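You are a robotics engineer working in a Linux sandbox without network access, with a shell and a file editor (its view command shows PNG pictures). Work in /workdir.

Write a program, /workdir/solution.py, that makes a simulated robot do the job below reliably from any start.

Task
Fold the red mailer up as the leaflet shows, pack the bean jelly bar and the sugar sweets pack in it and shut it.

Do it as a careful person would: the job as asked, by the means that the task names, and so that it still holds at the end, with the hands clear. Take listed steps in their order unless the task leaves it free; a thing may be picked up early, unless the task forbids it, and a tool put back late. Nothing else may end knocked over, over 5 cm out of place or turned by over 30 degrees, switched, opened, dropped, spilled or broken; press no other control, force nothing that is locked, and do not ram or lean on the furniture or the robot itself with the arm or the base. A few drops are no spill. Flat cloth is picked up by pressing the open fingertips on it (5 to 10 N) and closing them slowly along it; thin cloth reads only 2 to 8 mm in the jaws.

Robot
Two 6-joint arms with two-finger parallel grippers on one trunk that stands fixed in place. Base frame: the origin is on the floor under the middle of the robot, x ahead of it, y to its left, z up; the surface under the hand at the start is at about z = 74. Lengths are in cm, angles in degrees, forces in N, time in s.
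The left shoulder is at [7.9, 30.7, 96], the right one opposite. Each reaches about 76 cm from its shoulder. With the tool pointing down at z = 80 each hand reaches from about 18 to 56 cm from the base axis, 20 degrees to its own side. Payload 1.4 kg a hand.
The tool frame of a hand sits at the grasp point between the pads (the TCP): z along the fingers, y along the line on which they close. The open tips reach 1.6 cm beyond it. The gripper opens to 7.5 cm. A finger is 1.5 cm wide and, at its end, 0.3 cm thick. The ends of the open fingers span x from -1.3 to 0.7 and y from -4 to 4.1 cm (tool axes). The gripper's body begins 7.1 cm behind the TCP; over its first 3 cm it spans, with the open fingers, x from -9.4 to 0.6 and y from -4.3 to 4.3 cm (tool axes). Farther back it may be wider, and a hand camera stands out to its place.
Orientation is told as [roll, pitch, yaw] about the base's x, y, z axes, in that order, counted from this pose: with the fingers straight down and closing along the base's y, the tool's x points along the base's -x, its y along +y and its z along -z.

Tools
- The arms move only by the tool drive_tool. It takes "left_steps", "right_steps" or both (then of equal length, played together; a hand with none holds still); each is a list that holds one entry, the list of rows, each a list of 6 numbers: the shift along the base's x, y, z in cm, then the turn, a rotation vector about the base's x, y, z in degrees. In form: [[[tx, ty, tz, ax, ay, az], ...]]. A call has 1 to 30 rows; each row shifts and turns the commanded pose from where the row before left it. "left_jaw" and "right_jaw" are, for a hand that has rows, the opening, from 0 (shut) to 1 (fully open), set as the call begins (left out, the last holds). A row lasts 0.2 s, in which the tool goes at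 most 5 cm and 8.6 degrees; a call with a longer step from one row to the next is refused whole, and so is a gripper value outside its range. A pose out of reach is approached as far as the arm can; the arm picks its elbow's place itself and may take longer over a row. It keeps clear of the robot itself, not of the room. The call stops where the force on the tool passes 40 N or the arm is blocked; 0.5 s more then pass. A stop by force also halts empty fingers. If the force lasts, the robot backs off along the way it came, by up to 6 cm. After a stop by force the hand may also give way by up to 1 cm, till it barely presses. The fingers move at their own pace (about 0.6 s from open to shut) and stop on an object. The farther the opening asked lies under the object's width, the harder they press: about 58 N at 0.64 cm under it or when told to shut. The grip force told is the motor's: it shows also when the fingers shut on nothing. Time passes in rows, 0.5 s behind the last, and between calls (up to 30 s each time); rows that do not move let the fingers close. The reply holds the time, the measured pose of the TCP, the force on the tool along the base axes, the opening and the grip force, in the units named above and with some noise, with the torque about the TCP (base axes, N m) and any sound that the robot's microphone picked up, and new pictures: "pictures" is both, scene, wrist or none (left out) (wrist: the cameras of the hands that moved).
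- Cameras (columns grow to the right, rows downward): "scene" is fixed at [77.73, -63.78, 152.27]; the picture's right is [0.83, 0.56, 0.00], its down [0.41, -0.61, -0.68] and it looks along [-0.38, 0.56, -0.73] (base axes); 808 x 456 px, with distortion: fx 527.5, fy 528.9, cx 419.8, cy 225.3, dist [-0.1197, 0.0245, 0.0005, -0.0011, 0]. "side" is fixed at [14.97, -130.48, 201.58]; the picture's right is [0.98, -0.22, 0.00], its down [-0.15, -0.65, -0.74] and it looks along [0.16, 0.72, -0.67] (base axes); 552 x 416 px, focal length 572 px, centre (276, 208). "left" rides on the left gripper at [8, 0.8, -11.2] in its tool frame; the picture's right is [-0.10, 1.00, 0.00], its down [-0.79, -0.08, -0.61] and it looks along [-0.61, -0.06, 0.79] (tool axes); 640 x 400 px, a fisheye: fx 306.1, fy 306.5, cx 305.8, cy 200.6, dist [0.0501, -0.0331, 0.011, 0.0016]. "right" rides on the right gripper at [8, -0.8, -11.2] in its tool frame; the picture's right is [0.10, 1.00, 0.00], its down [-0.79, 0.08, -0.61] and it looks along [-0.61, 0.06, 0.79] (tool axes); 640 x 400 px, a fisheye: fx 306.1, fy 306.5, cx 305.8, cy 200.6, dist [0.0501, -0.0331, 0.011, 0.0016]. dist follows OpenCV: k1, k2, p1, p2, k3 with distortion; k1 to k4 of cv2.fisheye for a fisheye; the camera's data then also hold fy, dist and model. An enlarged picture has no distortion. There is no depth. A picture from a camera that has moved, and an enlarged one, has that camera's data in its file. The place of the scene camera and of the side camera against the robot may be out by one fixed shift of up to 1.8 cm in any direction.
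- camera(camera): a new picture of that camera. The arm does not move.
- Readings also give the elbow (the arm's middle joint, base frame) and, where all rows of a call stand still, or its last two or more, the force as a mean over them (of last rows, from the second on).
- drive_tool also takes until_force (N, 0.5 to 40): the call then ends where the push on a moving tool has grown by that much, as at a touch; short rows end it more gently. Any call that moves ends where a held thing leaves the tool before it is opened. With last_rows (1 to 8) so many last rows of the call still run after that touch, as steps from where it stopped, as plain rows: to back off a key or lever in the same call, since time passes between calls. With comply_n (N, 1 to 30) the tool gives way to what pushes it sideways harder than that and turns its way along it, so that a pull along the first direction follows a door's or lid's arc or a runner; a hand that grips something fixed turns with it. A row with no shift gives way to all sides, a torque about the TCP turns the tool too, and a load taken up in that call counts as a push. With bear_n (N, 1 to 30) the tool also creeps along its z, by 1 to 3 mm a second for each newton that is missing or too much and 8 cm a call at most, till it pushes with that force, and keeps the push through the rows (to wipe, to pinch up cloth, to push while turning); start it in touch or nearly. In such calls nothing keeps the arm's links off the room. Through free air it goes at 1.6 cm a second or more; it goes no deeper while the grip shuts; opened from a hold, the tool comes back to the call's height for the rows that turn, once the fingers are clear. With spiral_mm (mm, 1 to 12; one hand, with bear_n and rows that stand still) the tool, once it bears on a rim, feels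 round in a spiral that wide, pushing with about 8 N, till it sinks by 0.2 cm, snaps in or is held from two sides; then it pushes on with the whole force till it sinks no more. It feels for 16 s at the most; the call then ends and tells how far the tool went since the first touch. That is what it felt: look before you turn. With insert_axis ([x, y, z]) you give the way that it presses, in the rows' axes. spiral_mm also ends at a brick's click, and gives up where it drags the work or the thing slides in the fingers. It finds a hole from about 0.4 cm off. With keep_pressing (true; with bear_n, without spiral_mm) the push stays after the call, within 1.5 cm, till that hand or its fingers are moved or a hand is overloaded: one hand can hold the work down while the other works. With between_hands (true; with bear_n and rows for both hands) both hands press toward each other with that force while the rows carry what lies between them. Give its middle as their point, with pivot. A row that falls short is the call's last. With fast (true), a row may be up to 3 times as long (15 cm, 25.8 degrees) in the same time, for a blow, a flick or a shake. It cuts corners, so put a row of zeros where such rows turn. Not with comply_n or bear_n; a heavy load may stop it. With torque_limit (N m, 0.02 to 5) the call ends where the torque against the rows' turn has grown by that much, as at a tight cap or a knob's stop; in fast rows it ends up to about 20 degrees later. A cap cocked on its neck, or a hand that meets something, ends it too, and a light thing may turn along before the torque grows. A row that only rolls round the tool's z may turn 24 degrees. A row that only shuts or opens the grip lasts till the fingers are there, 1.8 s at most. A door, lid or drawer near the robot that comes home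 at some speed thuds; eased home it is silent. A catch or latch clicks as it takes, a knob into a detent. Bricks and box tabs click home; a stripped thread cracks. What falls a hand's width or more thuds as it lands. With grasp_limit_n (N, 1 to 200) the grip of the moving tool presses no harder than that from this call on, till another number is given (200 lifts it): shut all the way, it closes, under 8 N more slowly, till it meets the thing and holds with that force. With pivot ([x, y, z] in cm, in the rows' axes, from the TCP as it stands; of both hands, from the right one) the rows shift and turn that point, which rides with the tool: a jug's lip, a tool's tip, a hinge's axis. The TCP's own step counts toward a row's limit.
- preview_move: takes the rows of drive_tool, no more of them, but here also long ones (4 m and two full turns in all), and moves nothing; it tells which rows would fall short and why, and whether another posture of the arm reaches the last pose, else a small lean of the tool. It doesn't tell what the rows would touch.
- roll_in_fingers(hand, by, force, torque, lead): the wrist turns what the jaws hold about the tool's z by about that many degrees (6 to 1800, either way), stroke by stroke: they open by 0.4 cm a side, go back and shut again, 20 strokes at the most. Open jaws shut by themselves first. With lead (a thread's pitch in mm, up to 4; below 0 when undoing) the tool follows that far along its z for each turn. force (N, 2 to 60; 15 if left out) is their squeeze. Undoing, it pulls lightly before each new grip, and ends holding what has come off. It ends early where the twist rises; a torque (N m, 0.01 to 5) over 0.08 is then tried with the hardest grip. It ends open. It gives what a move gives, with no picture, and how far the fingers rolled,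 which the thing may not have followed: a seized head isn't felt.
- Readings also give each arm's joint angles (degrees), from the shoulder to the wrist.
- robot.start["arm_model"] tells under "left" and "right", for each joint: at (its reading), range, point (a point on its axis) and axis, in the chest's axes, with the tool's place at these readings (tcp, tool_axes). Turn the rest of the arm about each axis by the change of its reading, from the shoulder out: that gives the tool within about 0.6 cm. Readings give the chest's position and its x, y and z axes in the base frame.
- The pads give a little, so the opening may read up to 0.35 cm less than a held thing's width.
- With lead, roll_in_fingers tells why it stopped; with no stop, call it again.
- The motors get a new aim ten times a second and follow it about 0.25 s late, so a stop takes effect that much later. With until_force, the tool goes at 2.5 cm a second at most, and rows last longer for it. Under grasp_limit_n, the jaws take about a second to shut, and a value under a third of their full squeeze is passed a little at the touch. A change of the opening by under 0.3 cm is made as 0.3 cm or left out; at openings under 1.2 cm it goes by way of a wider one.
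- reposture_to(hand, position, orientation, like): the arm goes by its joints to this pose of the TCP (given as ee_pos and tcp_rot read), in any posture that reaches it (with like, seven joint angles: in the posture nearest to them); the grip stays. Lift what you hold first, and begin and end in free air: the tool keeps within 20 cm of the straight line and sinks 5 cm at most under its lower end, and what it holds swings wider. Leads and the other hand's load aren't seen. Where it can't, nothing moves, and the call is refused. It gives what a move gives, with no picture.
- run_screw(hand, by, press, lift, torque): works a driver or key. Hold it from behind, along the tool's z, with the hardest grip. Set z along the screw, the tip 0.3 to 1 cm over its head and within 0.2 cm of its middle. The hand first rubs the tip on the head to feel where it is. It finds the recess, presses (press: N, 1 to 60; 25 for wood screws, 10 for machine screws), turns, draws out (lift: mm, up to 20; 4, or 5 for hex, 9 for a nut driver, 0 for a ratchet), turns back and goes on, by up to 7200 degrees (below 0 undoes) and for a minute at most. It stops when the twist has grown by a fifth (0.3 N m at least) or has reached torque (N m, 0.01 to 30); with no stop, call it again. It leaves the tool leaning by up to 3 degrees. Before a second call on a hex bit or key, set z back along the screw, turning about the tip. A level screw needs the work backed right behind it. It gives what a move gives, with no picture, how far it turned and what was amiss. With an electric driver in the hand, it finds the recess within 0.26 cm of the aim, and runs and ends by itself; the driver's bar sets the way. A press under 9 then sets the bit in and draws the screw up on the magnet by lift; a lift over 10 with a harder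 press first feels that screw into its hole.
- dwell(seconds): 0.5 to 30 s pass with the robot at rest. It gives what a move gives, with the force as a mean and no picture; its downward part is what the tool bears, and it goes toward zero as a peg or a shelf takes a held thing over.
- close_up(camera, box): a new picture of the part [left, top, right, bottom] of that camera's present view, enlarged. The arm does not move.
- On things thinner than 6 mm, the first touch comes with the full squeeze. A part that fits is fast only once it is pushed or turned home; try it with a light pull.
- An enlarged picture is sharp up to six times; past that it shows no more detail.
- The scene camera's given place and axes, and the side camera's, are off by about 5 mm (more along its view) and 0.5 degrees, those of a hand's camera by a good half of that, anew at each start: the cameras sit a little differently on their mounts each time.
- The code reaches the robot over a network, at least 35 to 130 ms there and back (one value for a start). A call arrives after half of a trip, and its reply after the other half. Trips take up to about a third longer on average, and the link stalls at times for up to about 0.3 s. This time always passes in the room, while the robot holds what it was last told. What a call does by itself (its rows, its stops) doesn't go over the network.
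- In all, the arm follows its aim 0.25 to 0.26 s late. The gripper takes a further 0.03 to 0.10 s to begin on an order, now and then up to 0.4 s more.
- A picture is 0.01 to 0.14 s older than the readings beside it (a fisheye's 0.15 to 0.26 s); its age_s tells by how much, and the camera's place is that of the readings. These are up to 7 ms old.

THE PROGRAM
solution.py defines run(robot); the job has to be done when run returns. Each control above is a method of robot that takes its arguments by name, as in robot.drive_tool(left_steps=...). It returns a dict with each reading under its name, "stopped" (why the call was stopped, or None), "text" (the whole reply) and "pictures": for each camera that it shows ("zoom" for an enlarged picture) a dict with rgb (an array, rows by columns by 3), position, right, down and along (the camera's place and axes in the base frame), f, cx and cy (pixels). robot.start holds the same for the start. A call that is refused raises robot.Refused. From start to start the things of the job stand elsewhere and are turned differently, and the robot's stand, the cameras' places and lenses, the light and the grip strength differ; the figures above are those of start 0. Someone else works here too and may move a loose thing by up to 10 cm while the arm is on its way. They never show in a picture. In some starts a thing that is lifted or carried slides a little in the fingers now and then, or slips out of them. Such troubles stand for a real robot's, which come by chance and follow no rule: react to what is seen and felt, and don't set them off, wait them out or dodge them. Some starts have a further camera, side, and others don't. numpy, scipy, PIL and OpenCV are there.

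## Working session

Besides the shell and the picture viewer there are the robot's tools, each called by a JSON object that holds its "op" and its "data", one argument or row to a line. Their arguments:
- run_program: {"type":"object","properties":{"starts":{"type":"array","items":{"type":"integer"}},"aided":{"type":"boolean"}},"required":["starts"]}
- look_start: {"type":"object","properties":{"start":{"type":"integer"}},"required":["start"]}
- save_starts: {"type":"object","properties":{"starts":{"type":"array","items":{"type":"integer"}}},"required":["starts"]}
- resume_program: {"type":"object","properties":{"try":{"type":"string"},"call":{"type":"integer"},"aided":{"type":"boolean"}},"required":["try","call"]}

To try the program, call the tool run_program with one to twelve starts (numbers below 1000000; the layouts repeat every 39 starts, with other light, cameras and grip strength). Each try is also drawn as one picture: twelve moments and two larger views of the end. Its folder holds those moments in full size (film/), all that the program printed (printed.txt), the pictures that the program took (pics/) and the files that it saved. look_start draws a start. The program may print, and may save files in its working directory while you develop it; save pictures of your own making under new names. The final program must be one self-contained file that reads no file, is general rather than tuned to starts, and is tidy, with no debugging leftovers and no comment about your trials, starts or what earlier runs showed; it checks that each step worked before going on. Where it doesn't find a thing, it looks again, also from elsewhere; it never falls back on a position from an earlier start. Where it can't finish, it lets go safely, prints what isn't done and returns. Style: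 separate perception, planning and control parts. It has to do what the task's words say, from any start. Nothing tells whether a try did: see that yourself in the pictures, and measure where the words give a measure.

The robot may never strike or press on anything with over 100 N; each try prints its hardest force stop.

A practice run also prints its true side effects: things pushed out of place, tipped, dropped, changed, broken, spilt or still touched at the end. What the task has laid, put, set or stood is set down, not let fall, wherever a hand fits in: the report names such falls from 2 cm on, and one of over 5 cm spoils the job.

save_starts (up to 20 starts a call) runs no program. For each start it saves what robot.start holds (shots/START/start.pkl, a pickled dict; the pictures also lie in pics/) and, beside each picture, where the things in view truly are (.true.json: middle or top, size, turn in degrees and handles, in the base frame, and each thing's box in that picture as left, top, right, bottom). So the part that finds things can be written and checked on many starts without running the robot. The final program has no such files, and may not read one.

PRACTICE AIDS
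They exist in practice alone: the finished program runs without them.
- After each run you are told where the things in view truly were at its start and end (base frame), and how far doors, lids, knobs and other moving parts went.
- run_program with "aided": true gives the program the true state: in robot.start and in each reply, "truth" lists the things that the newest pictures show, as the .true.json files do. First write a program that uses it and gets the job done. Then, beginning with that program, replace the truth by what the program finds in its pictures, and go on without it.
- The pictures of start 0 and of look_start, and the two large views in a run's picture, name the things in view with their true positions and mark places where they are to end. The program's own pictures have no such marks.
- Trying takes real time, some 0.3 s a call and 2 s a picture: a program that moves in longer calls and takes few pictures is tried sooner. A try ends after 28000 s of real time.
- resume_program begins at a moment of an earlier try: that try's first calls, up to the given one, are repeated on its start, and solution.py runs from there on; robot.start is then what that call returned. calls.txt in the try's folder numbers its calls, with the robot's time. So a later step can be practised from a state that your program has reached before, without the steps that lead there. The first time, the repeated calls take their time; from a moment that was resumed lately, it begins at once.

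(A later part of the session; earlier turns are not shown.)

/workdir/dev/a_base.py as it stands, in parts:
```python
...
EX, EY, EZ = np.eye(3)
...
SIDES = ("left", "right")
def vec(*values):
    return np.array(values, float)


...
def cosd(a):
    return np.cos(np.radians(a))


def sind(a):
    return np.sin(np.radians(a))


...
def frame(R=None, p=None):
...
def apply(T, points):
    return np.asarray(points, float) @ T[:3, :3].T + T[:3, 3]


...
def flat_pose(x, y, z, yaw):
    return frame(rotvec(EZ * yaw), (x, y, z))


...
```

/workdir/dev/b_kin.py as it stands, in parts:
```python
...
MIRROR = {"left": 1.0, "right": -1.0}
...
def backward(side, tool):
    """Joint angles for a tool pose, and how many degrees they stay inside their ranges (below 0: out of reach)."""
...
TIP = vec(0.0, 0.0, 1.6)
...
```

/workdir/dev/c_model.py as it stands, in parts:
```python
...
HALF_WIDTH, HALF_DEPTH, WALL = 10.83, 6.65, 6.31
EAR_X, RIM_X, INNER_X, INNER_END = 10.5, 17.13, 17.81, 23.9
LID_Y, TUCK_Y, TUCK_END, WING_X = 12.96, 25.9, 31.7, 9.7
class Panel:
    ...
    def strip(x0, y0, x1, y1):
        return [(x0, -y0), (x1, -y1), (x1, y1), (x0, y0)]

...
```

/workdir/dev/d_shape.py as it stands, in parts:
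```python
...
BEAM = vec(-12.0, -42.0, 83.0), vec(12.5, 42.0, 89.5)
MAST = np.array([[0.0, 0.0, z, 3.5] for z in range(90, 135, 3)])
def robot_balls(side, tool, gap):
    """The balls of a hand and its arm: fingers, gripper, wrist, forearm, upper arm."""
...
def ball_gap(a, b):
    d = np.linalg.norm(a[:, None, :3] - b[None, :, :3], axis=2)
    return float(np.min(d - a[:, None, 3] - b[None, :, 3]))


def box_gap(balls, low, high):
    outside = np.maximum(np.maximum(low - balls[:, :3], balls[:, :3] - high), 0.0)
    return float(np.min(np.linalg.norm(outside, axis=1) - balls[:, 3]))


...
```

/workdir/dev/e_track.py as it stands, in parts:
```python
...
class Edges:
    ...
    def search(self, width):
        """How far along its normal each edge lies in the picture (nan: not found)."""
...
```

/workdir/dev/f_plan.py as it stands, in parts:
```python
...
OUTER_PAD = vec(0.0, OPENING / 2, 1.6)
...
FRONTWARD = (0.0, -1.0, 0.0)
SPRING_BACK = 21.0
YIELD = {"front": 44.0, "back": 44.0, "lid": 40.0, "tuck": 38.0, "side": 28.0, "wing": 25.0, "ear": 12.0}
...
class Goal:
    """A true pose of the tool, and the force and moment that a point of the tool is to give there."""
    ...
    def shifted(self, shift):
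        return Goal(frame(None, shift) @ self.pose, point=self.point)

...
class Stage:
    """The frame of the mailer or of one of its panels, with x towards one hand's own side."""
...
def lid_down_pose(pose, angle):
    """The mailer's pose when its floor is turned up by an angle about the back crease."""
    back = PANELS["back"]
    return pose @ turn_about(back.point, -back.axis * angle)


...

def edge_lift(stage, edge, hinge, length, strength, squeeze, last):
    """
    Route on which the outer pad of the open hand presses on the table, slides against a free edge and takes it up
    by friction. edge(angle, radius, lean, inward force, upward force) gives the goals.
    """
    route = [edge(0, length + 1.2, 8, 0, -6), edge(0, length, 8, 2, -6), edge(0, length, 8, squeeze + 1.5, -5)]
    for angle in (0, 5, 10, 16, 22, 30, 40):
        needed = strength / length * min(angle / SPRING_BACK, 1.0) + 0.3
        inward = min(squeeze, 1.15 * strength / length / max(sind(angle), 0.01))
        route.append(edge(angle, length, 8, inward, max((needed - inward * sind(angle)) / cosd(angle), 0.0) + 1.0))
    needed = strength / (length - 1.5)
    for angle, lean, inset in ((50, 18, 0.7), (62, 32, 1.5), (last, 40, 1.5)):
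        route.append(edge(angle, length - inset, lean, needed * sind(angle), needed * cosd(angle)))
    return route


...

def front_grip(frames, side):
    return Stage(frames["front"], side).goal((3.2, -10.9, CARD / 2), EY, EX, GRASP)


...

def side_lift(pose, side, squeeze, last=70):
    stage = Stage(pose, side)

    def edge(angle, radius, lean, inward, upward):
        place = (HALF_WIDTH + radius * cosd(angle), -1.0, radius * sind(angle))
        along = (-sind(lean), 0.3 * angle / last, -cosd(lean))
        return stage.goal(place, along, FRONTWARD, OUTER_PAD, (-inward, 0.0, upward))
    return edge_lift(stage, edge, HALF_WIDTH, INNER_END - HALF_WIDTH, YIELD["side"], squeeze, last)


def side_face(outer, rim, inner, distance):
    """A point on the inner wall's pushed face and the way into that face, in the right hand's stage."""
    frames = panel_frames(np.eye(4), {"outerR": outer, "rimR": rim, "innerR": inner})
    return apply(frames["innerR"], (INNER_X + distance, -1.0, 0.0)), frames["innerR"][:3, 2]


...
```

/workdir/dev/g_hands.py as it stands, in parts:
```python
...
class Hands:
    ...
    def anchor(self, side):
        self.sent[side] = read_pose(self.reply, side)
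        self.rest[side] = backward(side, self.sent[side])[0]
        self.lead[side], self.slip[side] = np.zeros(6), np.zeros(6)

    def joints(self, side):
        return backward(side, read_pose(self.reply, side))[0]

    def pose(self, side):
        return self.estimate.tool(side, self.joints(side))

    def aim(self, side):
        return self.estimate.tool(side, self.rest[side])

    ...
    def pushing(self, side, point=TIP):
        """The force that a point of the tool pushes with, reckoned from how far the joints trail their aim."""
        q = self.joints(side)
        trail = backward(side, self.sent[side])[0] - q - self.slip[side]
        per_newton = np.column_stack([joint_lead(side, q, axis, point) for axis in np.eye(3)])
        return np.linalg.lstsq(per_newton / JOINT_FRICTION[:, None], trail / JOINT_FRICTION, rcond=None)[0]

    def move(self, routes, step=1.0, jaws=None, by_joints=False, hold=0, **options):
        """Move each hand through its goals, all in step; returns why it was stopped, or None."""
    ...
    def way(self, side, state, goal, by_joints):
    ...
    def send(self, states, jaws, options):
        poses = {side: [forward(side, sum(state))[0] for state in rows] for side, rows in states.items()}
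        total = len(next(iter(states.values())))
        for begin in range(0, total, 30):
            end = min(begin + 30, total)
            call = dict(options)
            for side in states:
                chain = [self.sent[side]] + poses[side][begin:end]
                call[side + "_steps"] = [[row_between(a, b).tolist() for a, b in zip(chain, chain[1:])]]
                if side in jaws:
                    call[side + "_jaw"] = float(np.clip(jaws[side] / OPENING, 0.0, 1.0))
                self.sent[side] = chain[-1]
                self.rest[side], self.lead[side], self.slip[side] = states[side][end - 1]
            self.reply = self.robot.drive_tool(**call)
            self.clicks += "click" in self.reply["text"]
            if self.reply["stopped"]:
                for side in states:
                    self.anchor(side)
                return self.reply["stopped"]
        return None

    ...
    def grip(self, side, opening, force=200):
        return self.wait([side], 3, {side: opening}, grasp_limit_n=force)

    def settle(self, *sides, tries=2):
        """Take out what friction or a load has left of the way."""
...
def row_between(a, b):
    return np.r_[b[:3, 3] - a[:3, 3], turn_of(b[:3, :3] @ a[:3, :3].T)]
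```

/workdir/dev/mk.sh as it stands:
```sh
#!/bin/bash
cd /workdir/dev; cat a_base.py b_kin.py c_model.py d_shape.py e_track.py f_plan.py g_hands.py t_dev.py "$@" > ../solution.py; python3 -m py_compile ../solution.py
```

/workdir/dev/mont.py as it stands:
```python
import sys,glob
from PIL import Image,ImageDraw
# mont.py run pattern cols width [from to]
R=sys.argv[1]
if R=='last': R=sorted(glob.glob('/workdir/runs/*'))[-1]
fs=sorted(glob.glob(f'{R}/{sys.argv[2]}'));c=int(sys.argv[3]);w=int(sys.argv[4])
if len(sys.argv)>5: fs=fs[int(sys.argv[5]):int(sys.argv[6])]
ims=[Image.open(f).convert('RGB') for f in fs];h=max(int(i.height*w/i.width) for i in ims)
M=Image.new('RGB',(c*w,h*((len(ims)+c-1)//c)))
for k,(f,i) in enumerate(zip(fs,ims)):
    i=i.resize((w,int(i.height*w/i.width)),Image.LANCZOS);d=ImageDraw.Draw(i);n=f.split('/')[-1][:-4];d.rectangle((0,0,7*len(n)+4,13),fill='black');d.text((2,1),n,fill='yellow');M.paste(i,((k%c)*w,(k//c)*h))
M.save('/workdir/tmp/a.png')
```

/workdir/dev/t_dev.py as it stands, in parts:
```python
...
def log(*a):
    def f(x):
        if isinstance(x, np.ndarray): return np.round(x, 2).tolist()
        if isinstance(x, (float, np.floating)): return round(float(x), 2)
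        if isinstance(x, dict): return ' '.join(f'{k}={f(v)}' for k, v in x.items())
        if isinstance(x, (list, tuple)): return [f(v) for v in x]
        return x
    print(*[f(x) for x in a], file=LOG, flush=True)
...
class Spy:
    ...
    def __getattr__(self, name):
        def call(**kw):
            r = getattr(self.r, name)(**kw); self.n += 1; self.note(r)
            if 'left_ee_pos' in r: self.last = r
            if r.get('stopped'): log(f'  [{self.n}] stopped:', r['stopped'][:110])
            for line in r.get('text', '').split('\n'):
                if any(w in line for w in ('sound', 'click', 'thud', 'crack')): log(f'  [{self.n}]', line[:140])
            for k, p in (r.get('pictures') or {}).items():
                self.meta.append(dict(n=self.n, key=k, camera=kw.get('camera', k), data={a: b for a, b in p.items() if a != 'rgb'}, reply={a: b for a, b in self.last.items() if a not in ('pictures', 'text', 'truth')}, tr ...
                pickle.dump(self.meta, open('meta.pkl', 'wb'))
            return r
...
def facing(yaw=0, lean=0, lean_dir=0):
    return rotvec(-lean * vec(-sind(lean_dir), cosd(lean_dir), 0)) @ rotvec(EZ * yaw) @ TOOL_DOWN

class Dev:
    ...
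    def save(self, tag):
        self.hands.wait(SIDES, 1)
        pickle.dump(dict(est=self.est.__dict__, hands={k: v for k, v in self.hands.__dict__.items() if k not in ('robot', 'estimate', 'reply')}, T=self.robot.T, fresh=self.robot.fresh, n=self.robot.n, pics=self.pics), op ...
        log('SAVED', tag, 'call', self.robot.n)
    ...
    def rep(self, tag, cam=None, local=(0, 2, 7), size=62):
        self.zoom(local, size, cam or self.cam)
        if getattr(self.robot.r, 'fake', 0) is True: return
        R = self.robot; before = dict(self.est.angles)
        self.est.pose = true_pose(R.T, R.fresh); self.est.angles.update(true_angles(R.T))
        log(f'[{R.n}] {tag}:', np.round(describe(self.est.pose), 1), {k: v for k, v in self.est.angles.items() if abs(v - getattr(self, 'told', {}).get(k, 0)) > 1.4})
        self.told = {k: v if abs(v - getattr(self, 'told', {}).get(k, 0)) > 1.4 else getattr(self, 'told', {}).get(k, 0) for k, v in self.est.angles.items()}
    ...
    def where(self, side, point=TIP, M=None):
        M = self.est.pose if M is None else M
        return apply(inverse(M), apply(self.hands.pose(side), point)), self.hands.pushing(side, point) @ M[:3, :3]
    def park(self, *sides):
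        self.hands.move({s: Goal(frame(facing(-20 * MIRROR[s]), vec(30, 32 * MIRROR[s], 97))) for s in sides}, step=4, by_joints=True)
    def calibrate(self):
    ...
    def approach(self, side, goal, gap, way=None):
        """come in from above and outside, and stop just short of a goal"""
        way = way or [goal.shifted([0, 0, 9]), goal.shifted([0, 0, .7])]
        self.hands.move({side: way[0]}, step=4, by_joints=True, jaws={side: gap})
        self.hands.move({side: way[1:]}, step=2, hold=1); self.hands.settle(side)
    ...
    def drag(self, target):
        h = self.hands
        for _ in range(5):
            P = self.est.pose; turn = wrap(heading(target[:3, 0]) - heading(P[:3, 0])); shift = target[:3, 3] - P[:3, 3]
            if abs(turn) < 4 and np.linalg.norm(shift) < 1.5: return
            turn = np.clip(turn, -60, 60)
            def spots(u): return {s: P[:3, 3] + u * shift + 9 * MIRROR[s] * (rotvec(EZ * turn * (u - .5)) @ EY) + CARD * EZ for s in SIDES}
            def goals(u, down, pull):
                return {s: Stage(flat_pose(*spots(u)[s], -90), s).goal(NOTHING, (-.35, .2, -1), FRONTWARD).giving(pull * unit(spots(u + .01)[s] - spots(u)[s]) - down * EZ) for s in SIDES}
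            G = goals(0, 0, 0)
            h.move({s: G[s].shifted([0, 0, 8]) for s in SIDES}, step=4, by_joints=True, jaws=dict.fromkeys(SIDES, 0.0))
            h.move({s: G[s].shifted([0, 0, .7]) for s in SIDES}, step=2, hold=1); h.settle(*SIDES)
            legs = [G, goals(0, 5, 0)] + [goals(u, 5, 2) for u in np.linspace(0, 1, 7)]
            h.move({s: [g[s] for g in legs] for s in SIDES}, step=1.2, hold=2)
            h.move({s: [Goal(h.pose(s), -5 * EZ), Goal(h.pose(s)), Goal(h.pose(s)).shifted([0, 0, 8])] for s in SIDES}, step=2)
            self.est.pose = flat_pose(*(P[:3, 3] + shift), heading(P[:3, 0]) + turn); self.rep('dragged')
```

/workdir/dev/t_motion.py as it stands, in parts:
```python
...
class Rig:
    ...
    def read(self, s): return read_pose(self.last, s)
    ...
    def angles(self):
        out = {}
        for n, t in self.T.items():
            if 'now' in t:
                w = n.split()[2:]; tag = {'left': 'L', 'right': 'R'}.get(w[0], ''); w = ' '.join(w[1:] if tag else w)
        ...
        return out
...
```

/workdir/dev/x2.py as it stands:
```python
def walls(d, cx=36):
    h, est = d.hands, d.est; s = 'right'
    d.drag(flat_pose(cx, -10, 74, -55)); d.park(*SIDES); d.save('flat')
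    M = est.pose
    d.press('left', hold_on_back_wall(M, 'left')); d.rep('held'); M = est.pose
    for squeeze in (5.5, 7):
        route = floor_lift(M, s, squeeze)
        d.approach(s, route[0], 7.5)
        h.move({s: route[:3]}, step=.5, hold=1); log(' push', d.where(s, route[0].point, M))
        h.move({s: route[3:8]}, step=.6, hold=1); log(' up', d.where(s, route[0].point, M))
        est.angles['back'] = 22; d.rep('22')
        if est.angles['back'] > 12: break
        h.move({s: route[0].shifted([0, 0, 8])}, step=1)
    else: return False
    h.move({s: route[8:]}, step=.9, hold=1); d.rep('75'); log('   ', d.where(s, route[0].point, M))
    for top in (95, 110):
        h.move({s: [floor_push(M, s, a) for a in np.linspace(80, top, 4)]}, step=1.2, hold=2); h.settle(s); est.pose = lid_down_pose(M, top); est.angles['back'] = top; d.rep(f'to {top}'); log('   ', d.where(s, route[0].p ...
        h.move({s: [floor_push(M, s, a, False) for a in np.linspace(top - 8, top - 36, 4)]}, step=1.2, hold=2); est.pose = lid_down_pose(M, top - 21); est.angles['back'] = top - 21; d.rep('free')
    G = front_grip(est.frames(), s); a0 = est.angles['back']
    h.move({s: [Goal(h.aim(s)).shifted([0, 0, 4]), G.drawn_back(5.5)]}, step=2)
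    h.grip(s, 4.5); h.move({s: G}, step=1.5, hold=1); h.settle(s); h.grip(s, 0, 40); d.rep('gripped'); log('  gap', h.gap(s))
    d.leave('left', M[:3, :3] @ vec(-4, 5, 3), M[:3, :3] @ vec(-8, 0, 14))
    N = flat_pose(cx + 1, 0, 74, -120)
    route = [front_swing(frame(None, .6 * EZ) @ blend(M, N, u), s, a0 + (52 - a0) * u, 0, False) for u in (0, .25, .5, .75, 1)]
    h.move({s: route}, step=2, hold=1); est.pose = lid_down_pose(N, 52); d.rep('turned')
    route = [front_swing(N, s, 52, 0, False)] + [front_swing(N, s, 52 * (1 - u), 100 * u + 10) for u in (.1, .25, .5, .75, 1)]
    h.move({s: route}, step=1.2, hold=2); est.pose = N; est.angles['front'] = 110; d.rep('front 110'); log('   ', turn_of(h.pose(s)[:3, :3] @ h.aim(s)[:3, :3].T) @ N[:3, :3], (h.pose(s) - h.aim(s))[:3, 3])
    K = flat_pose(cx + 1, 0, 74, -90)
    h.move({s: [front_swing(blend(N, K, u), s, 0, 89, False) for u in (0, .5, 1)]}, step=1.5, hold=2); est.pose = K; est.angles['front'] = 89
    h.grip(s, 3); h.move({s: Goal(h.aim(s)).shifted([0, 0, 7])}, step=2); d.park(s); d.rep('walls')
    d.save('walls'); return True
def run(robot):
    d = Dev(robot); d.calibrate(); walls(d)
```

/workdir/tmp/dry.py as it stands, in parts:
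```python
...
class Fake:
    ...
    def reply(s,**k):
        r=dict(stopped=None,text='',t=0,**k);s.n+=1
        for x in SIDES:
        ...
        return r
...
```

View /workdir/tmp/a.png

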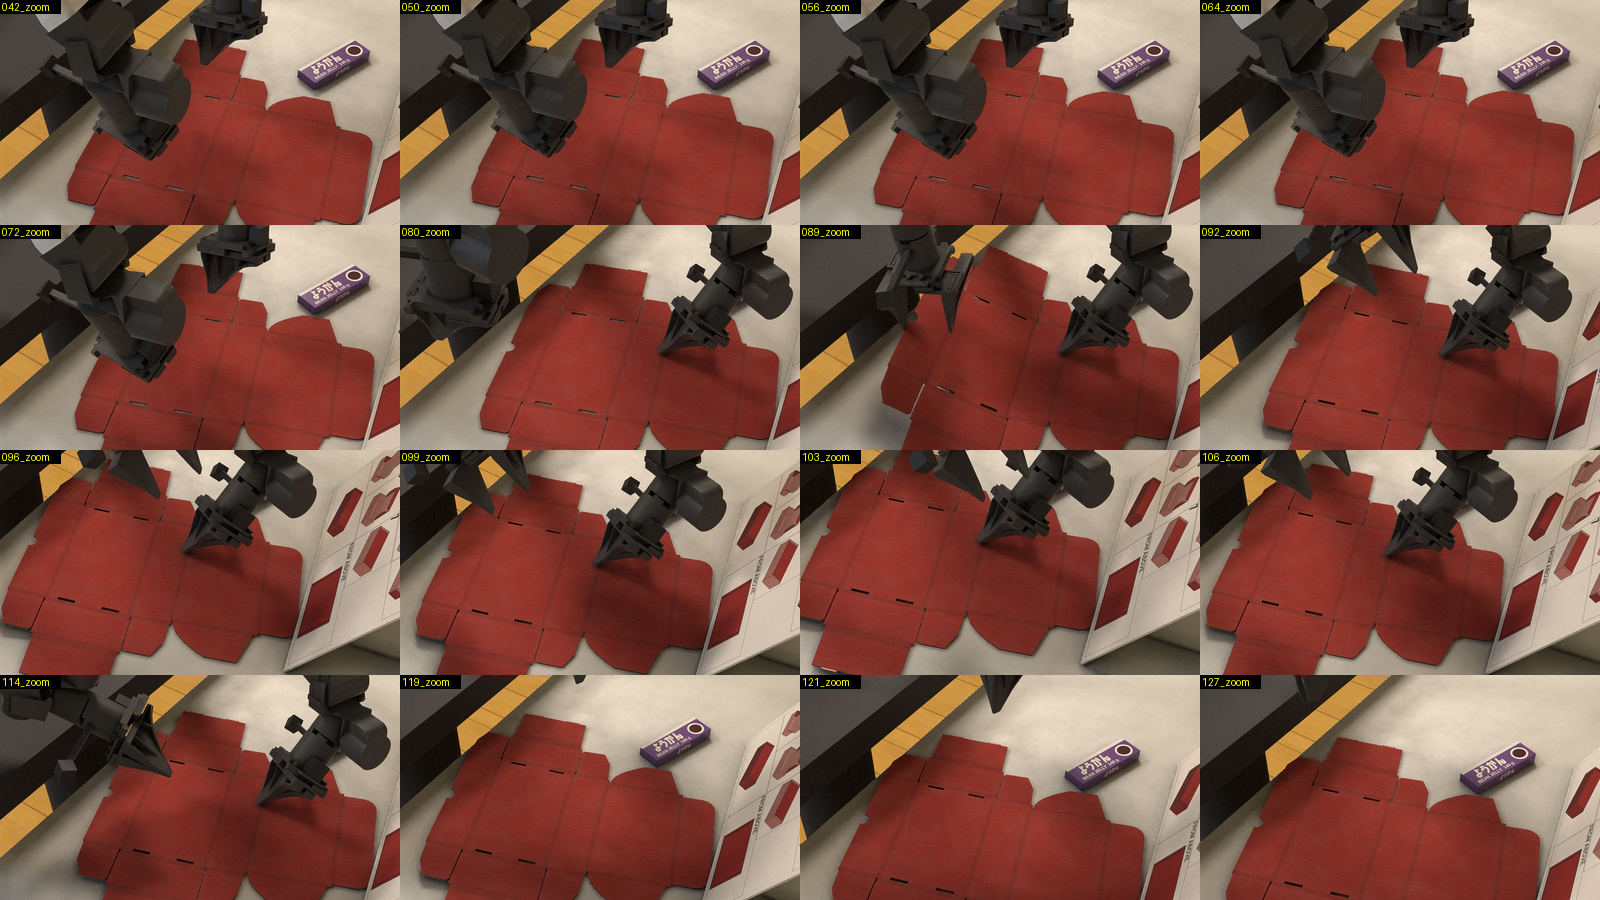

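```bash
cd /workdir/dev; python3 - <<'E'
s=open('f_plan.py').read()
a=s.index('def edge_lift');b=s.index('def front_grip')
s=s[:a]+'''class Flap:
    """A flap that is taken up by its free edge with the outer pad of the open hand."""

    def __init__(self, stage, hinge, outward, length, strength, camera):
        self.stage, self.hinge, self.outward, self.camera = stage, vec(*hinge), outward, camera
        self.length, self.load = length, strength / length

    def goal(self, angle, lean, depth=0.0, inward=0.0, upward=0.0, short=0.0):
        """The pad on the edge with its tip a depth below it, or the tip on the face once the flap is steep."""
        along = -sind(lean) * self.outward - cosd(lean) * EZ
        radial = cosd(angle) * self.outward + sind(angle) * EZ
        place = self.hinge + self.length * radial + depth * (along if angle + lean < 90 else -radial)
        return self.stage.goal(place + short * self.outward, along, self.camera, OUTER_PAD,
                               upward * EZ - inward * self.outward)

    def bent(self, angle, rest):
        return self.load * np.clip((angle - rest) / SPRING_BACK, 0.0, 1.0) + 0.3

    def friction_lift(self, squeeze, top=36.0):
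        """Press on the table, slide against the flat edge and take it up, pushing along the card all the way."""
        route = [self.goal(0, 8, upward=-6, short=1.2), self.goal(0, 8, 0, 2, -6), self.goal(0, 8, 0, squeeze + 1, -5)]
        for a in np.linspace(0.0, top, 8):
            across = self.bent(a, 0.0)
            route.append(self.goal(a, 8, 0, squeeze * cosd(a) + across * sind(a), across * cosd(a) - squeeze * sind(a)))
        return route

    def scoop(self, rest, top):
        """Set the tip under a raised edge and push the flap up to an angle."""
        depth = float(np.clip(self.length * sind(rest) - 0.2, 0.0, 1.8))

        def lean(a):
            return np.interp(a, (25.0, 70.0), (15.0, 45.0))
        route = [self.goal(rest, lean(rest), depth, short=3.0), self.goal(rest, lean(rest), depth)]
        for a in np.linspace(rest, top, 2 + int((top - rest) / 9))[1:]:
            slope = max(lean(a), 90.0 - a) if a + lean(a) < 90 else 90.0 - a
            push = self.bent(a, rest) * self.length / (self.length - depth)
            route.append(self.goal(a, lean(a), np.interp(a, (35.0, 55.0), (depth, 1.8)), push * cosd(slope) + 1.0 * (a < 45),
                                   push * sind(slope)))
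        return route


def floor_flap(pose, side):
    return Flap(Stage(pose, side), (2.6, HALF_DEPTH, 0.0), -EY, HALF_DEPTH + LID_Y, YIELD["back"], EX)


def side_flap(pose, side):
    return Flap(Stage(pose, side), (HALF_WIDTH, -1.0, 0.0), EX, INNER_END - HALF_WIDTH, YIELD["side"], FRONTWARD)


'''+s[b:]
a=s.index('def side_lift');b=s.index('def side_face')
s=s[:a]+s[b:]
open('f_plan.py','w').write(s)
s=open('t_dev.py').read()
s=s.replace("u * shift + 9 * MIRROR[s]","u * shift + 11.3 * MIRROR[s]").replace("goals(u, 5, 2)","goals(u, 5, 2.4)")
s=s.replace("            h.move({s: [Goal(h.pose(s), -5 * EZ)","            log('  lag', [(apply(h.aim(s), TIP) - apply(h.pose(s), TIP)) for s in SIDES], [h.pushing(s) for s in SIDES])\n            h.move({s: [Goal(h.pose(s), -5 * EZ)")
s=s.replace("for _ in range(5):\n            P = self","for _ in range(4):\n            P = self")
open('t_dev.py','w').write(s)
s=open('x2.py').read()
a=s.index('    for squeeze in');b=s.index('    G = front_grip')
s=s[:a]+'''    flap = floor_flap(M, s)
    def predict(a): est.pose = lid_down_pose(M, a); est.angles['back'] = a
    for squeeze in (6.5, 8):
        route = flap.friction_lift(squeeze)
        d.approach(s, route[0], 7.5)
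        h.move({s: route[:3]}, step=.5, hold=1); log(' push', d.where(s, route[0].point, M))
        h.move({s: route[3:]}, step=.6, hold=1); log(' up', d.where(s, route[0].point, M))
        predict(36); d.rep('36')
        h.move({s: [flap.goal(26, 8, 0, 4, 0), flap.goal(16, 8, 0, short=2)]}, step=1, hold=1); predict(15); d.rep('free')
        if est.angles['back'] > 3: break
        h.move({s: route[0].shifted([0, 0, 8])}, step=1)
    else: return False
    for top in (70, 95, 110):
        route = flap.scoop(est.angles['back'], top)
        h.move({s: route[0]}, step=1.5); h.move({s: route[1:]}, step=1.0, hold=2); h.settle(s); predict(top); d.rep(f'to {top}'); log('   ', d.where(s, route[0].point, M))
        h.move({s: [flap.goal(a, 45, 1.8) for a in np.linspace(top - 8, top - 34, 4)]}, step=1.2, hold=2); predict(top - 21); d.rep('free')
'''+s[b:]
s=s.replace('cx=36','cx=33.5').replace('flat_pose(cx + 1, 0','flat_pose(37, 0')
open('x2.py','w').write(s)
E
./mk.sh x2.py; python3 ../tmp/dry.py 0
```

```text
65 {'lcard': -1.5} ['move:835', 'leave:1007', 'walls:1049', 'run:1060']
67 {'rcard': -0.4} ['move:835', 'walls:1052', 'run:1060']
calls 77 rows 566
```

{"op": "run_program", "data": {
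  "starts": [0],
  "aided": true
}}

```text
start 0: the program ran to its end; ended at 142 s after 83 calls; force stops 0; side effects: gift back is still touched; picture: runs/019_start0/film.png
truly, at the start (base frame, cm): red mailer middle [33.7, -12.4, 74.1], turned -80.0 degrees; bean jelly bar middle [48.9, 19.3, 74.9], turned 72.0 degrees; red mailer inside top [34.1, -12.3, 74.3], turned -80.0 degrees; sugar sweets pack middle [55.3, -33.0, 74.9], turned 94.0 degrees; red mailer right inner wall middle [37.3, -33.0, 74.1], turned to 0.0 degrees (shut 90.0, open 0.0); red mailer right front ear middle [26.5, -27.4, 74.1], turned to -0.0 degrees (shut 90.0, open 0.0); red mailer right wall top middle [36.7, -29.6, 74.1], turned to 0.0 degrees (shut 90.0, open 0.0); red mailer right outer wall middle [36.1, -26.2, 74.1], turned to 0.0 degrees (shut 90.0, open 0.0); red mailer left inner wall middle [30.0, 8.2, 74.1], turned to 0.0 degrees (shut 90.0, open 0.0); red mailer left wall top middle [30.6, 4.8, 74.1], turned to 0.0 degrees (shut 90.0, open 0.0); red mailer right back ear middle [45.5, -24.0, 74.1], turned to 0.0 degrees (shut 90.0, open 0.0); red mailer left outer wall middle [31.2, 1.4, 74.1], turned to 0.0 degrees (shut 90.0, open 0.0); red mailer left back ear middle [40.9, 2.5, 74.1], turned to 0.0 degrees (shut 90.0, open 0.0); red mailer front wall middle [24.0, -14.1, 74.1], turned to 0.0 degrees (shut 90.0, open 0.0)
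truly, at the end (base frame, cm): red mailer middle [33.6, -10.1, 74.2], turned -63.0 degrees; bean jelly bar middle [48.1, 20.9, 74.9], turned 63.0 degrees; red mailer inside top [34.0, -9.9, 74.3], turned -63.0 degrees; sugar sweets pack middle [55.3, -33.0, 74.9], turned 94.0 degrees; red mailer back wall middle [42.3, -5.6, 74.1], turned to -0.0 degrees (shut 90.0, open 0.0); red mailer lid middle [50.9, -1.3, 74.1], turned to 0.0 degrees (shut 90.0, open 0.0); red mailer left back ear middle [36.1, 6.3, 74.2], turned to 0.0 degrees (shut 90.0, open 0.0); red mailer left lid wing middle [45.6, 9.5, 74.2], turned to 0.3 degrees (shut 90.0, open 0.0); red mailer left outer wall middle [27.2, 2.3, 74.1], turned to 0.0 degrees (shut 90.0, open 0.0); red mailer front wall middle [24.9, -14.6, 74.2], turned to 0.0 degrees (shut 90.0, open 0.0); red mailer tuck flap middle [59.2, 3.0, 74.2], turned to -0.0 degrees (shut 90.0, open 0.0); red mailer right lid wing middle [56.6, -11.9, 74.2], turned to 0.0 degrees (shut 90.0, open 0.0); red mailer left wall top middle [25.6, 5.4, 74.2], turned to 0.0 degrees (shut 90.0, open 0.0); red mailer right back ear middle [48.4, -17.7, 74.2], turned to 0.0 degrees (shut 90.0, open 0.0); red mailer right front ear middle [31.1, -26.5, 74.2], turned to 0.0 degrees (shut 90.0, open 0.0); red mailer left inner wall middle [24.1, 8.5, 74.2], turned to 0.0 degrees (shut 90.0, open 0.0)
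truly, parts that move: red mailer right inner wall turns from 90 (shut) to 0 (open) degrees: 0 at the start, 0 to 0 on the way, -0 at the end; red mailer right front ear turns from 90 (shut) to 0 (open) degrees: -0 at the start, -0 to -0 on the way, 0 at the end; red mailer right wall top turns from 90 (shut) to 0 (open) degrees: 0 at the start, 0 to 0 on the way, -0 at the end; red mailer right outer wall turns from 90 (shut) to 0 (open) degrees: 0 at the start, 0 to 0 on the way, -0 at the end; red mailer left inner wall turns from 90 (shut) to 0 (open) degrees: 0 at the start, 0 to 0 on the way, 0 at the end; red mailer left wall top turns from 90 (shut) to 0 (open) degrees: 0 at the start, 0 to 0 on the way, 0 at the end; red mailer right back ear turns from 90 (shut) to 0 (open) degrees: 0 at the start, 0 to 0 on the way, 0 at the end; red mailer left outer wall turns from 90 (shut) to 0 (open) degrees: 0 at the start, 0 to 0 on the way, 0 at the end
```

```bash
cd /workdir; cat runs/019*/log.txt; python3 dev/mont.py last 'pics/*zoom.png' 4 400
```

```text
  lag [[-0.42, -0.01, 0.01], [0.96, 0.29, -0.09]] [[-2.19, -1.23, -8.31], [2.92, 2.95, -8.61]]
[34] dragged: [33.4, -10.7, 74.0, 22.5, 0.0] 
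  lag [[-0.58, -0.02, 0.03], [1.54, 0.31, -0.09]] [[-2.08, -2.18, -10.0], [3.7, 2.35, -8.65]]
[41] dragged: [33.5, -10.4, 74.0, 24.7, 0.0] 
  lag [[-0.6, -0.03, 0.05], [1.39, 0.27, -0.08]] [[-2.33, -1.91, -9.15], [3.75, 2.43, -9.45]]
[48] dragged: [33.5, -10.2, 74.0, 25.9, 0.0] 
  lag [[-0.46, -0.13, 0.03], [1.07, 0.28, -0.11]] [[-1.96, -2.72, -10.34], [3.58, 1.74, -7.09]]
[55] dragged: [33.6, -10.1, 74.0, 27.1, 0.0] 
SAVED flat call 57
[63] held: [33.6, -10.1, 74.0, 27.2, 0.0] 
 push [[1.25, -4.46, 7.14], [6.99, 18.28, -57.6]]
 up [[1.85, -2.03, 18.8], [7.92, 14.31, -54.12]]
[70] 36: [33.6, -10.1, 74.0, 27.2, 0.0] 
[72] free: [33.6, -10.1, 74.0, 27.2, 0.0] 
 push [[1.09, -3.19, 7.63], [6.77, 20.83, -56.6]]
 up [[1.69, -0.97, 19.02], [7.64, 16.14, -53.67]]
[80] 36: [33.6, -10.1, 74.0, 27.2, 0.0] 
[82] free: [33.6, -10.1, 74.0, 27.2, 0.0] 
```

View /workdir/tmp/a.png

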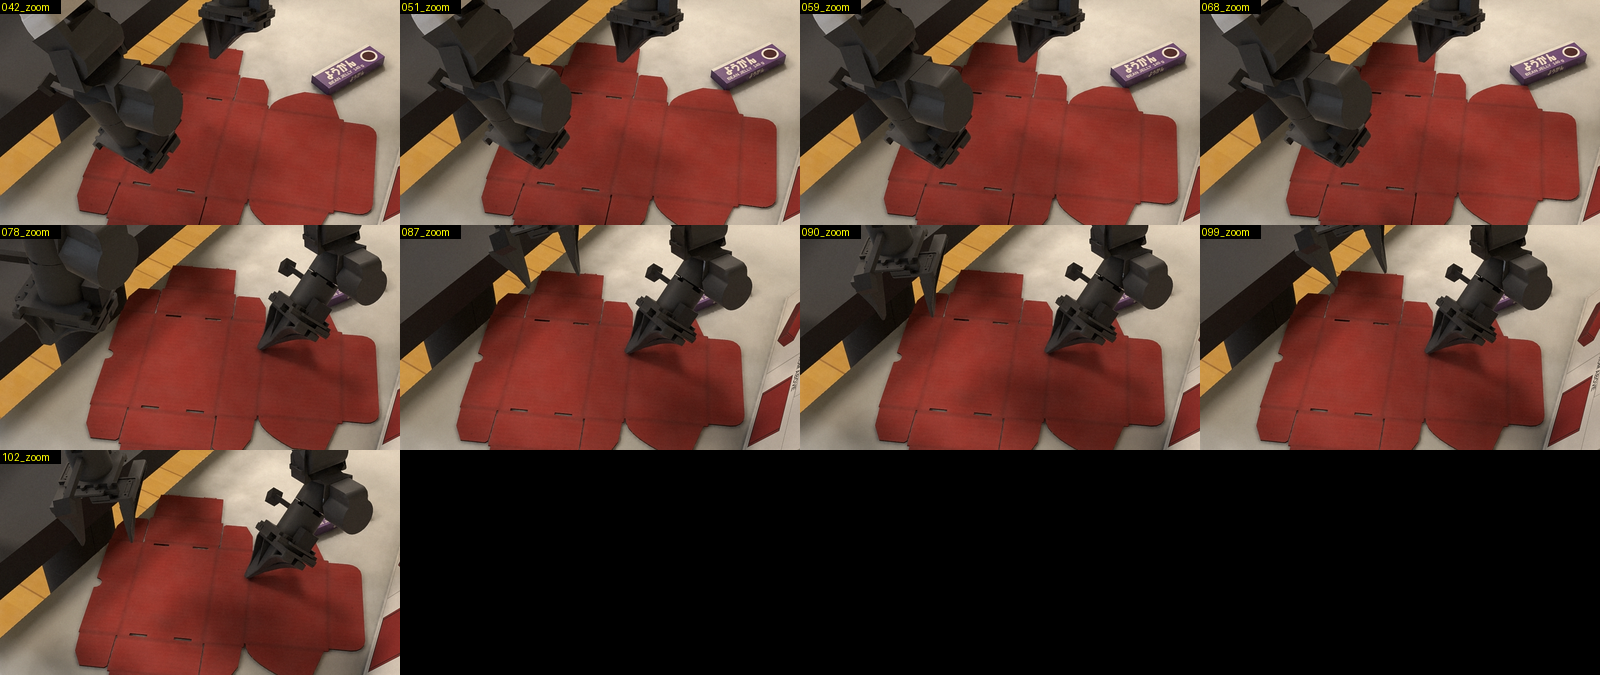

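```bash
cd /workdir/dev; python3 - <<'E'
s=open('t_dev.py').read()
s=s.replace("""                if any(w in line for w in ('sound', 'click', 'thud', 'crack')): log(f'  [{self.n}]', line[:140])""",
"""                if line.strip() and not line.startswith(('t:', 'left_', 'right_', 'chest', 'truth')) and name not in ('camera', 'close_up'): log(f'  [{self.n}]', line[:220])""")
s=s.replace("            if r.get('stopped'): log(f'  [{self.n}] stopped:', r['stopped'][:110])\n","")
open('t_dev.py','w').write(s)
s=open('x2.py').read()
s=s.replace("    d.drag(flat_pose(cx, -10, 74, -55)); d.park(*SIDES); d.save('flat')\n","")
s=s.replace("d = Dev(robot); d.calibrate(); walls(d)","d = Dev(robot, '/workdir/runs/019_start0/flat.pkl'); walls(d)")
s=s.replace("        h.move({s: route[:3]}, step=.5","        log(' at', d.where(s, route[0].point, M), h.joints(s), h.rest[s]); return\n        h.move({s: route[:3]}, step=.5")
open('x2b.py','w').write(s)
E
./mk.sh x2b.py
```

```text
(no output)
```

{"op": "resume_program", "data": {
  "try": "019_start0",
  "call": 57,
  "aided": true
}}

```text
start 0: the program ran to its end; ended at 106 s after 10 calls; force stops 0; side effects: gift back is still touched; picture: runs/020_start0/film.png
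truly, at the start (base frame, cm): red mailer middle [33.7, -12.4, 74.1], turned -80.0 degrees; bean jelly bar middle [48.9, 19.3, 74.9], turned 72.0 degrees; red mailer inside top [34.1, -12.3, 74.3], turned -80.0 degrees; sugar sweets pack middle [55.3, -33.0, 74.9], turned 94.0 degrees; red mailer right inner wall middle [37.3, -33.0, 74.1], turned to 0.0 degrees (shut 90.0, open 0.0); red mailer right front ear middle [26.5, -27.4, 74.1], turned to -0.0 degrees (shut 90.0, open 0.0); red mailer right wall top middle [36.7, -29.6, 74.1], turned to 0.0 degrees (shut 90.0, open 0.0); red mailer right outer wall middle [36.1, -26.2, 74.1], turned to 0.0 degrees (shut 90.0, open 0.0); red mailer left inner wall middle [30.0, 8.2, 74.1], turned to 0.0 degrees (shut 90.0, open 0.0); red mailer left wall top middle [30.6, 4.8, 74.1], turned to 0.0 degrees (shut 90.0, open 0.0); red mailer right back ear middle [45.5, -24.0, 74.1], turned to 0.0 degrees (shut 90.0, open 0.0); red mailer left outer wall middle [31.2, 1.4, 74.1], turned to 0.0 degrees (shut 90.0, open 0.0); red mailer left back ear middle [40.9, 2.5, 74.1], turned to 0.0 degrees (shut 90.0, open 0.0); red mailer front wall middle [24.0, -14.1, 74.1], turned to 0.0 degrees (shut 90.0, open 0.0)
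truly, at the end (base frame, cm): red mailer middle [33.6, -10.1, 74.2], turned -63.0 degrees; bean jelly bar middle [48.1, 20.9, 74.9], turned 63.0 degrees; red mailer inside top [34.0, -9.9, 74.3], turned -63.0 degrees; sugar sweets pack middle [55.3, -33.0, 74.9], turned 94.0 degrees; red mailer back wall middle [42.3, -5.6, 74.1], turned to -0.0 degrees (shut 90.0, open 0.0); red mailer lid middle [50.9, -1.3, 74.1], turned to 0.0 degrees (shut 90.0, open 0.0); red mailer front wall middle [24.9, -14.6, 74.2], turned to 0.0 degrees (shut 90.0, open 0.0); red mailer left back ear middle [36.1, 6.3, 74.2], turned to 0.0 degrees (shut 90.0, open 0.0); red mailer left lid wing middle [45.6, 9.5, 74.2], turned to 0.3 degrees (shut 90.0, open 0.0); red mailer right front ear middle [31.1, -26.5, 74.2], turned to 0.0 degrees (shut 90.0, open 0.0); red mailer left outer wall middle [27.2, 2.3, 74.1], turned to 0.0 degrees (shut 90.0, open 0.0); red mailer tuck flap middle [59.2, 3.0, 74.2], turned to 0.0 degrees (shut 90.0, open 0.0); red mailer right outer wall middle [40.0, -22.6, 74.2], turned to 0.0 degrees (shut 90.0, open 0.0); red mailer left front ear middle [18.8, -2.5, 74.2], turned to 0.0 degrees (shut 90.0, open 0.0); red mailer right lid wing middle [56.5, -11.9, 74.2], turned to 0.0 degrees (shut 90.0, open 0.0); red mailer left wall top middle [25.6, 5.4, 74.2], turned to 0.0 degrees (shut 90.0, open 0.0)
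truly, parts that move: red mailer right inner wall turns from 90 (shut) to 0 (open) degrees: 0 at the start, 0 to 0 on the way, -0 at the end; red mailer right front ear turns from 90 (shut) to 0 (open) degrees: -0 at the start, -0 to -0 on the way, 0 at the end; red mailer right wall top turns from 90 (shut) to 0 (open) degrees: 0 at the start, 0 to 0 on the way, -0 at the end; red mailer right outer wall turns from 90 (shut) to 0 (open) degrees: 0 at the start, 0 to 0 on the way, 0 at the end; red mailer left inner wall turns from 90 (shut) to 0 (open) degrees: 0 at the start, 0 to 0 on the way, 0 at the end; red mailer left wall top turns from 90 (shut) to 0 (open) degrees: 0 at the start, 0 to 0 on the way, 0 at the end; red mailer right back ear turns from 90 (shut) to 0 (open) degrees: 0 at the start, 0 to 0 on the way, 0 at the end; red mailer left outer wall turns from 90 (shut) to 0 (open) degrees: 0 at the start, 0 to 0 on the way, 0 at the end
```

```bash
cd /workdir; ls runs | tail -2; cat runs/020*/log.txt | cut -c1-300 | head -40
```

```text
019_start0
020_start0
  [58] left joints allow a turn about the tool's z of: [110.0, -130.0]
  [59] left joints allow a turn about the tool's z of: [110.0, -130.0]
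  [60] left joints allow a turn about the tool's z of: [110.0, -130.0]
  [61] left joints allow a turn about the tool's z of: [110.0, -130.0]
  [62] left joints allow a turn about the tool's z of: [110.0, -130.0]
[63] held: [33.6, -10.1, 74.0, 27.1, 0.0] 
  [64] right joints allow a turn about the tool's z of: [210.0, -40.0]
  [65] right hand out of reach, approached as far as the arm can: row 3 (row 3: the arm would meet the robot's body; short by 1.6 cm and 0.0 degrees)
  [65] right joints allow a turn about the tool's z of: [210.0, 0.0]
  [66] right hand out of reach, approached as far as the arm can: row 1 (row 1: the arm would meet the robot's body; short by 1.0 cm and 1.0 degrees)
  [66] right joints allow a turn about the tool's z of: [210.0, 0.0]
  [67] right hand out of reach, approached as far as the arm can: row 1 (row 1: the arm would meet the robot's body; short by 0.9 cm and 1.0 degrees)
  [67] right joints allow a turn about the tool's z of: [210.0, 0.0]
 at [[2.7, -14.1, 5.6], [7.35, 3.81, -47.67]] [40.9, 4.24, 141.64, 32.64, 91.03, -74.53] [41.32, 14.28, 146.02, 18.02, 91.14, -74.03]
```

```bash
cd /workdir/dev; python3 - <<'E'
s=open('t_dev.py').read()
s=s.replace("""and name not in ('camera', 'close_up'):""","""and name not in ('camera', 'close_up', 'preview_move') and 'joints allow' not in line:""")
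open('t_dev.py','w').write(s)
s=open('g_hands.py').read()
s=s.replace('''            if self.reply["stopped"]:
                for side in states:
                    self.anchor(side)
                return self.reply["stopped"]''','''            trouble = self.reply["stopped"] or ("out of reach" in self.reply["text"] and "out of reach")
            if trouble:
                for side in states:
                    self.anchor(side)
                return trouble''')
open('g_hands.py','w').write(s)
E
cat > x3.py <<'E'
import re
def run(robot):
    d = Dev(robot, '/workdir/runs/019_start0/flat.pkl'); s = 'right'; h = d.hands
    for gap in (7.5, 0):
      h.grip(s, gap)
      for yaw, lean, ld, y, z in ((0, 0, 0, -10, 76), (0, 30, 0, -10, 78), (90, 0, 0, -10, 76), (117, 8, 27, -17, 76), (117, 8, 27, -17, 82), (90, 20, 0, -5, 78), (90, 40, 0, -5, 84), (150, 0, 0, -10, 76), (-50, 30, 120, -15, 77), (45, 45, 0, 0, 88), (0, 60, 0, -5, 88), (90, 0, 0, -3, 90)):
        R = facing(yaw, lean, ld); P = [frame(R, vec(40 - k, y, z)) for k in range(26)]
        chain = [h.sent[s]] + P
        r = d.robot.preview_move(right_steps=[[row_between(a, b).tolist() for a, b in zip(chain, chain[1:])]])
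        m = re.search(r'row (\d+): ([^;]*); short by ([\d.]+)', r['text'])
        if not m: log(gap, yaw, lean, ld, y, z, r['text'][:200]); continue
        k = int(m.group(1)) - 2; T = frame(R, vec(40 - k + float(m.group(3)), y, z)); B = robot_balls(s, T, gap)
        g = [box_gap(B[i:i + 1], *BEAM) for i in range(len(B) - 8)]
        log(gap, yaw, lean, ld, y, z, m.group(2)[-22:], 'x', T[0, 3], 'gap', min(g), int(np.argmin(g)), np.round(B[np.argmin(g), :3]), 'mast', ball_gap(B[:53], MAST), 'slack', backward(s, T)[1])
E
./mk.sh x3.py
```

```text
(no output)
```

{"op": "resume_program", "data": {
  "try": "019_start0",
  "call": 57
}}

```text
start 0: the program ran to its end; ended at 94 s after 26 calls; force stops 0; side effects: none; picture: runs/021_start0/film.png
truly, at the start (base frame, cm): red mailer middle [33.7, -12.4, 74.1], turned -80.0 degrees; bean jelly bar middle [48.9, 19.3, 74.9], turned 72.0 degrees; red mailer inside top [34.1, -12.3, 74.3], turned -80.0 degrees; sugar sweets pack middle [55.3, -33.0, 74.9], turned 94.0 degrees; red mailer right inner wall middle [37.3, -33.0, 74.1], turned to 0.0 degrees (shut 90.0, open 0.0); red mailer right front ear middle [26.5, -27.4, 74.1], turned to -0.0 degrees (shut 90.0, open 0.0); red mailer right wall top middle [36.7, -29.6, 74.1], turned to 0.0 degrees (shut 90.0, open 0.0); red mailer right outer wall middle [36.1, -26.2, 74.1], turned to 0.0 degrees (shut 90.0, open 0.0); red mailer left inner wall middle [30.0, 8.2, 74.1], turned to 0.0 degrees (shut 90.0, open 0.0); red mailer left wall top middle [30.6, 4.8, 74.1], turned to 0.0 degrees (shut 90.0, open 0.0); red mailer right back ear middle [45.5, -24.0, 74.1], turned to 0.0 degrees (shut 90.0, open 0.0); red mailer left outer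 wall middle [31.2, 1.4, 74.1], turned to 0.0 degrees (shut 90.0, open 0.0); red mailer left back ear middle [40.9, 2.5, 74.1], turned to 0.0 degrees (shut 90.0, open 0.0); red mailer front wall middle [24.0, -14.1, 74.1], turned to 0.0 degrees (shut 90.0, open 0.0)
truly, at the end (base frame, cm): red mailer middle [33.6, -10.1, 74.1], turned -63.0 degrees; bean jelly bar middle [48.1, 20.9, 74.9], turned 63.0 degrees; red mailer inside top [34.0, -9.9, 74.3], turned -63.0 degrees; sugar sweets pack middle [55.3, -33.0, 74.9], turned 94.0 degrees; red mailer right front ear middle [31.1, -26.5, 74.2], turned to 0.0 degrees (shut 90.0, open 0.0); red mailer right wall top middle [41.6, -25.7, 74.2], turned to -0.0 degrees (shut 90.0, open 0.0); red mailer right inner wall middle [43.1, -28.7, 74.2], turned to -0.0 degrees (shut 90.0, open 0.0); red mailer right outer wall middle [40.0, -22.6, 74.2], turned to 0.0 degrees (shut 90.0, open 0.0); red mailer front wall middle [24.9, -14.6, 74.2], turned to 0.0 degrees (shut 90.0, open 0.0); red mailer right back ear middle [48.4, -17.7, 74.2], turned to 0.0 degrees (shut 90.0, open 0.0); red mailer left inner wall middle [24.1, 8.5, 74.2], turned to 0.0 degrees (shut 90.0, open 0.0); red mailer left back ear middle [36.1, 6.3, 74.2], turned to 0.0 degrees (shut 90.0, open 0.0); red mailer left wall top middle [25.6, 5.4, 74.2], turned to 0.0 degrees (shut 90.0, open 0.0); red mailer left lid wing middle [45.6, 9.5, 74.2], turned to 0.3 degrees (shut 90.0, open 0.0); red mailer back wall middle [42.4, -5.6, 74.2], turned to 0.0 degrees (shut 90.0, open 0.0); red mailer left outer wall middle [27.2, 2.3, 74.2], turned to 0.0 degrees (shut 90.0, open 0.0)
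truly, parts that move: red mailer right inner wall turns from 90 (shut) to 0 (open) degrees: 0 at the start, 0 to 0 on the way, -0 at the end; red mailer right front ear turns from 90 (shut) to 0 (open) degrees: -0 at the start, -0 to -0 on the way, 0 at the end; red mailer right wall top turns from 90 (shut) to 0 (open) degrees: 0 at the start, 0 to 0 on the way, -0 at the end; red mailer right outer wall turns from 90 (shut) to 0 (open) degrees: 0 at the start, 0 to 0 on the way, 0 at the end; red mailer left inner wall turns from 90 (shut) to 0 (open) degrees: 0 at the start, 0 to 0 on the way, 0 at the end; red mailer left wall top turns from 90 (shut) to 0 (open) degrees: 0 at the start, 0 to 0 on the way, 0 at the end; red mailer right back ear turns from 90 (shut) to 0 (open) degrees: 0 at the start, 0 to 0 on the way, 0 at the end; red mailer left outer wall turns from 90 (shut) to 0 (open) degrees: 0 at the start, 0 to 0 on the way, 0 at the end
```

```bash
cd /workdir; cat runs/021*/log.txt | cut -c1-260 | head -40
```

```text
7.5 0 0 0 -10 76  meet the robot's body x 18.0 gap -2.4 46 [9.0, -10.0, 88.0] mast 7.97 slack 37.1
7.5 0 30 0 -10 78  meet the robot's body x 32.4 gap 4.05 46 [19.0, -10.0, 84.0] mast 16.33 slack 39.98
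7.5 90 0 0 -10 76  meet the robot's body x 23.6 gap 5.1 12 [19.0, -2.0, 82.0] mast 15.69 slack 47.88
7.5 117 8 27 -17 76  meet the robot's body x 27.8 gap 5.51 12 [19.0, -12.0, 81.0] mast 19.5 slack 29.55
7.5 117 8 27 -17 82  meet the robot's body x 26.4 gap 3.93 12 [18.0, -12.0, 87.0] mast 16.93 slack 31.84
7.5 90 20 0 -5 78  meet the robot's body x 25.7 gap 4.97 50 [20.0, -1.0, 94.0] mast 11.92 slack 51.81
7.5 90 40 0 -5 84  meet the robot's body x 26.7 gap 4.27 39 [18.0, -1.0, 95.0] mast 7.91 slack 47.55
7.5 150 0 0 -10 76  meet the robot's body x 28.5 gap 5.32 12 [19.0, -10.0, 82.0] mast 17.66 slack 17.91
7.5 -50 30 120 -15 77  meet the robot's body x 21.2 gap 4.67 46 [19.0, -15.0, 92.0] mast 18.29 slack 30.9
7.5 45 45 0 0 88  meet the robot's body x 20.0 gap 0.29 46 [7.0, -6.0, 92.0] mast 2.8 slack 43.51
7.5 0 60 0 -5 88  meet the robot's body x 33.2 gap 3.61 46 [19.0, -5.0, 87.0] mast 12.95 slack 37.19
7.5 90 0 0 -3 90 every row is in reach
0 0 0 0 -10 76  meet the robot's body x 18.0 gap -2.4 46 [9.0, -10.0, 88.0] mast 7.97 slack 37.1
0 0 30 0 -10 78  meet the robot's body x 32.4 gap 4.05 46 [19.0, -10.0, 84.0] mast 16.33 slack 39.98
0 90 0 0 -10 76  meet the robot's body x 21.6 gap 4.7 28 [19.0, -9.0, 84.0] mast 14.64 slack 44.95
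0 117 8 27 -17 76  meet the robot's body x 26.0 gap 4.82 37 [19.0, -12.0, 84.0] mast 18.08 slack 26.47
0 117 8 27 -17 82  meet the robot's body x 22.1 gap 0.92 37 [15.0, -12.0, 90.0] mast 13.95 slack 25.84
0 90 20 0 -5 78  meet the robot's body x 24.3 gap 3.78 50 [19.0, -1.0, 94.0] mast 10.6 slack 50.53
0 90 40 0 -5 84  meet the robot's body x 21.0 gap -0.36 28 [14.0, -4.0, 88.0] mast 2.22 slack 46.92
0 150 0 0 -10 76  meet the robot's body x 27.0 gap 4.62 37 [19.0, -9.0, 84.0] mast 16.34 slack 20.25
0 -50 30 120 -15 77  meet the robot's body x 18.9 gap 2.52 46 [17.0, -15.0, 92.0] mast 16.5 slack 25.24
0 45 45 0 0 88 every row is in reach
0 0 60 0 -5 88  meet the robot's body x 33.2 gap 3.61 46 [19.0, -5.0, 87.0] mast 12.95 slack 37.19
0 90 0 0 -3 90 every row is in reach
```

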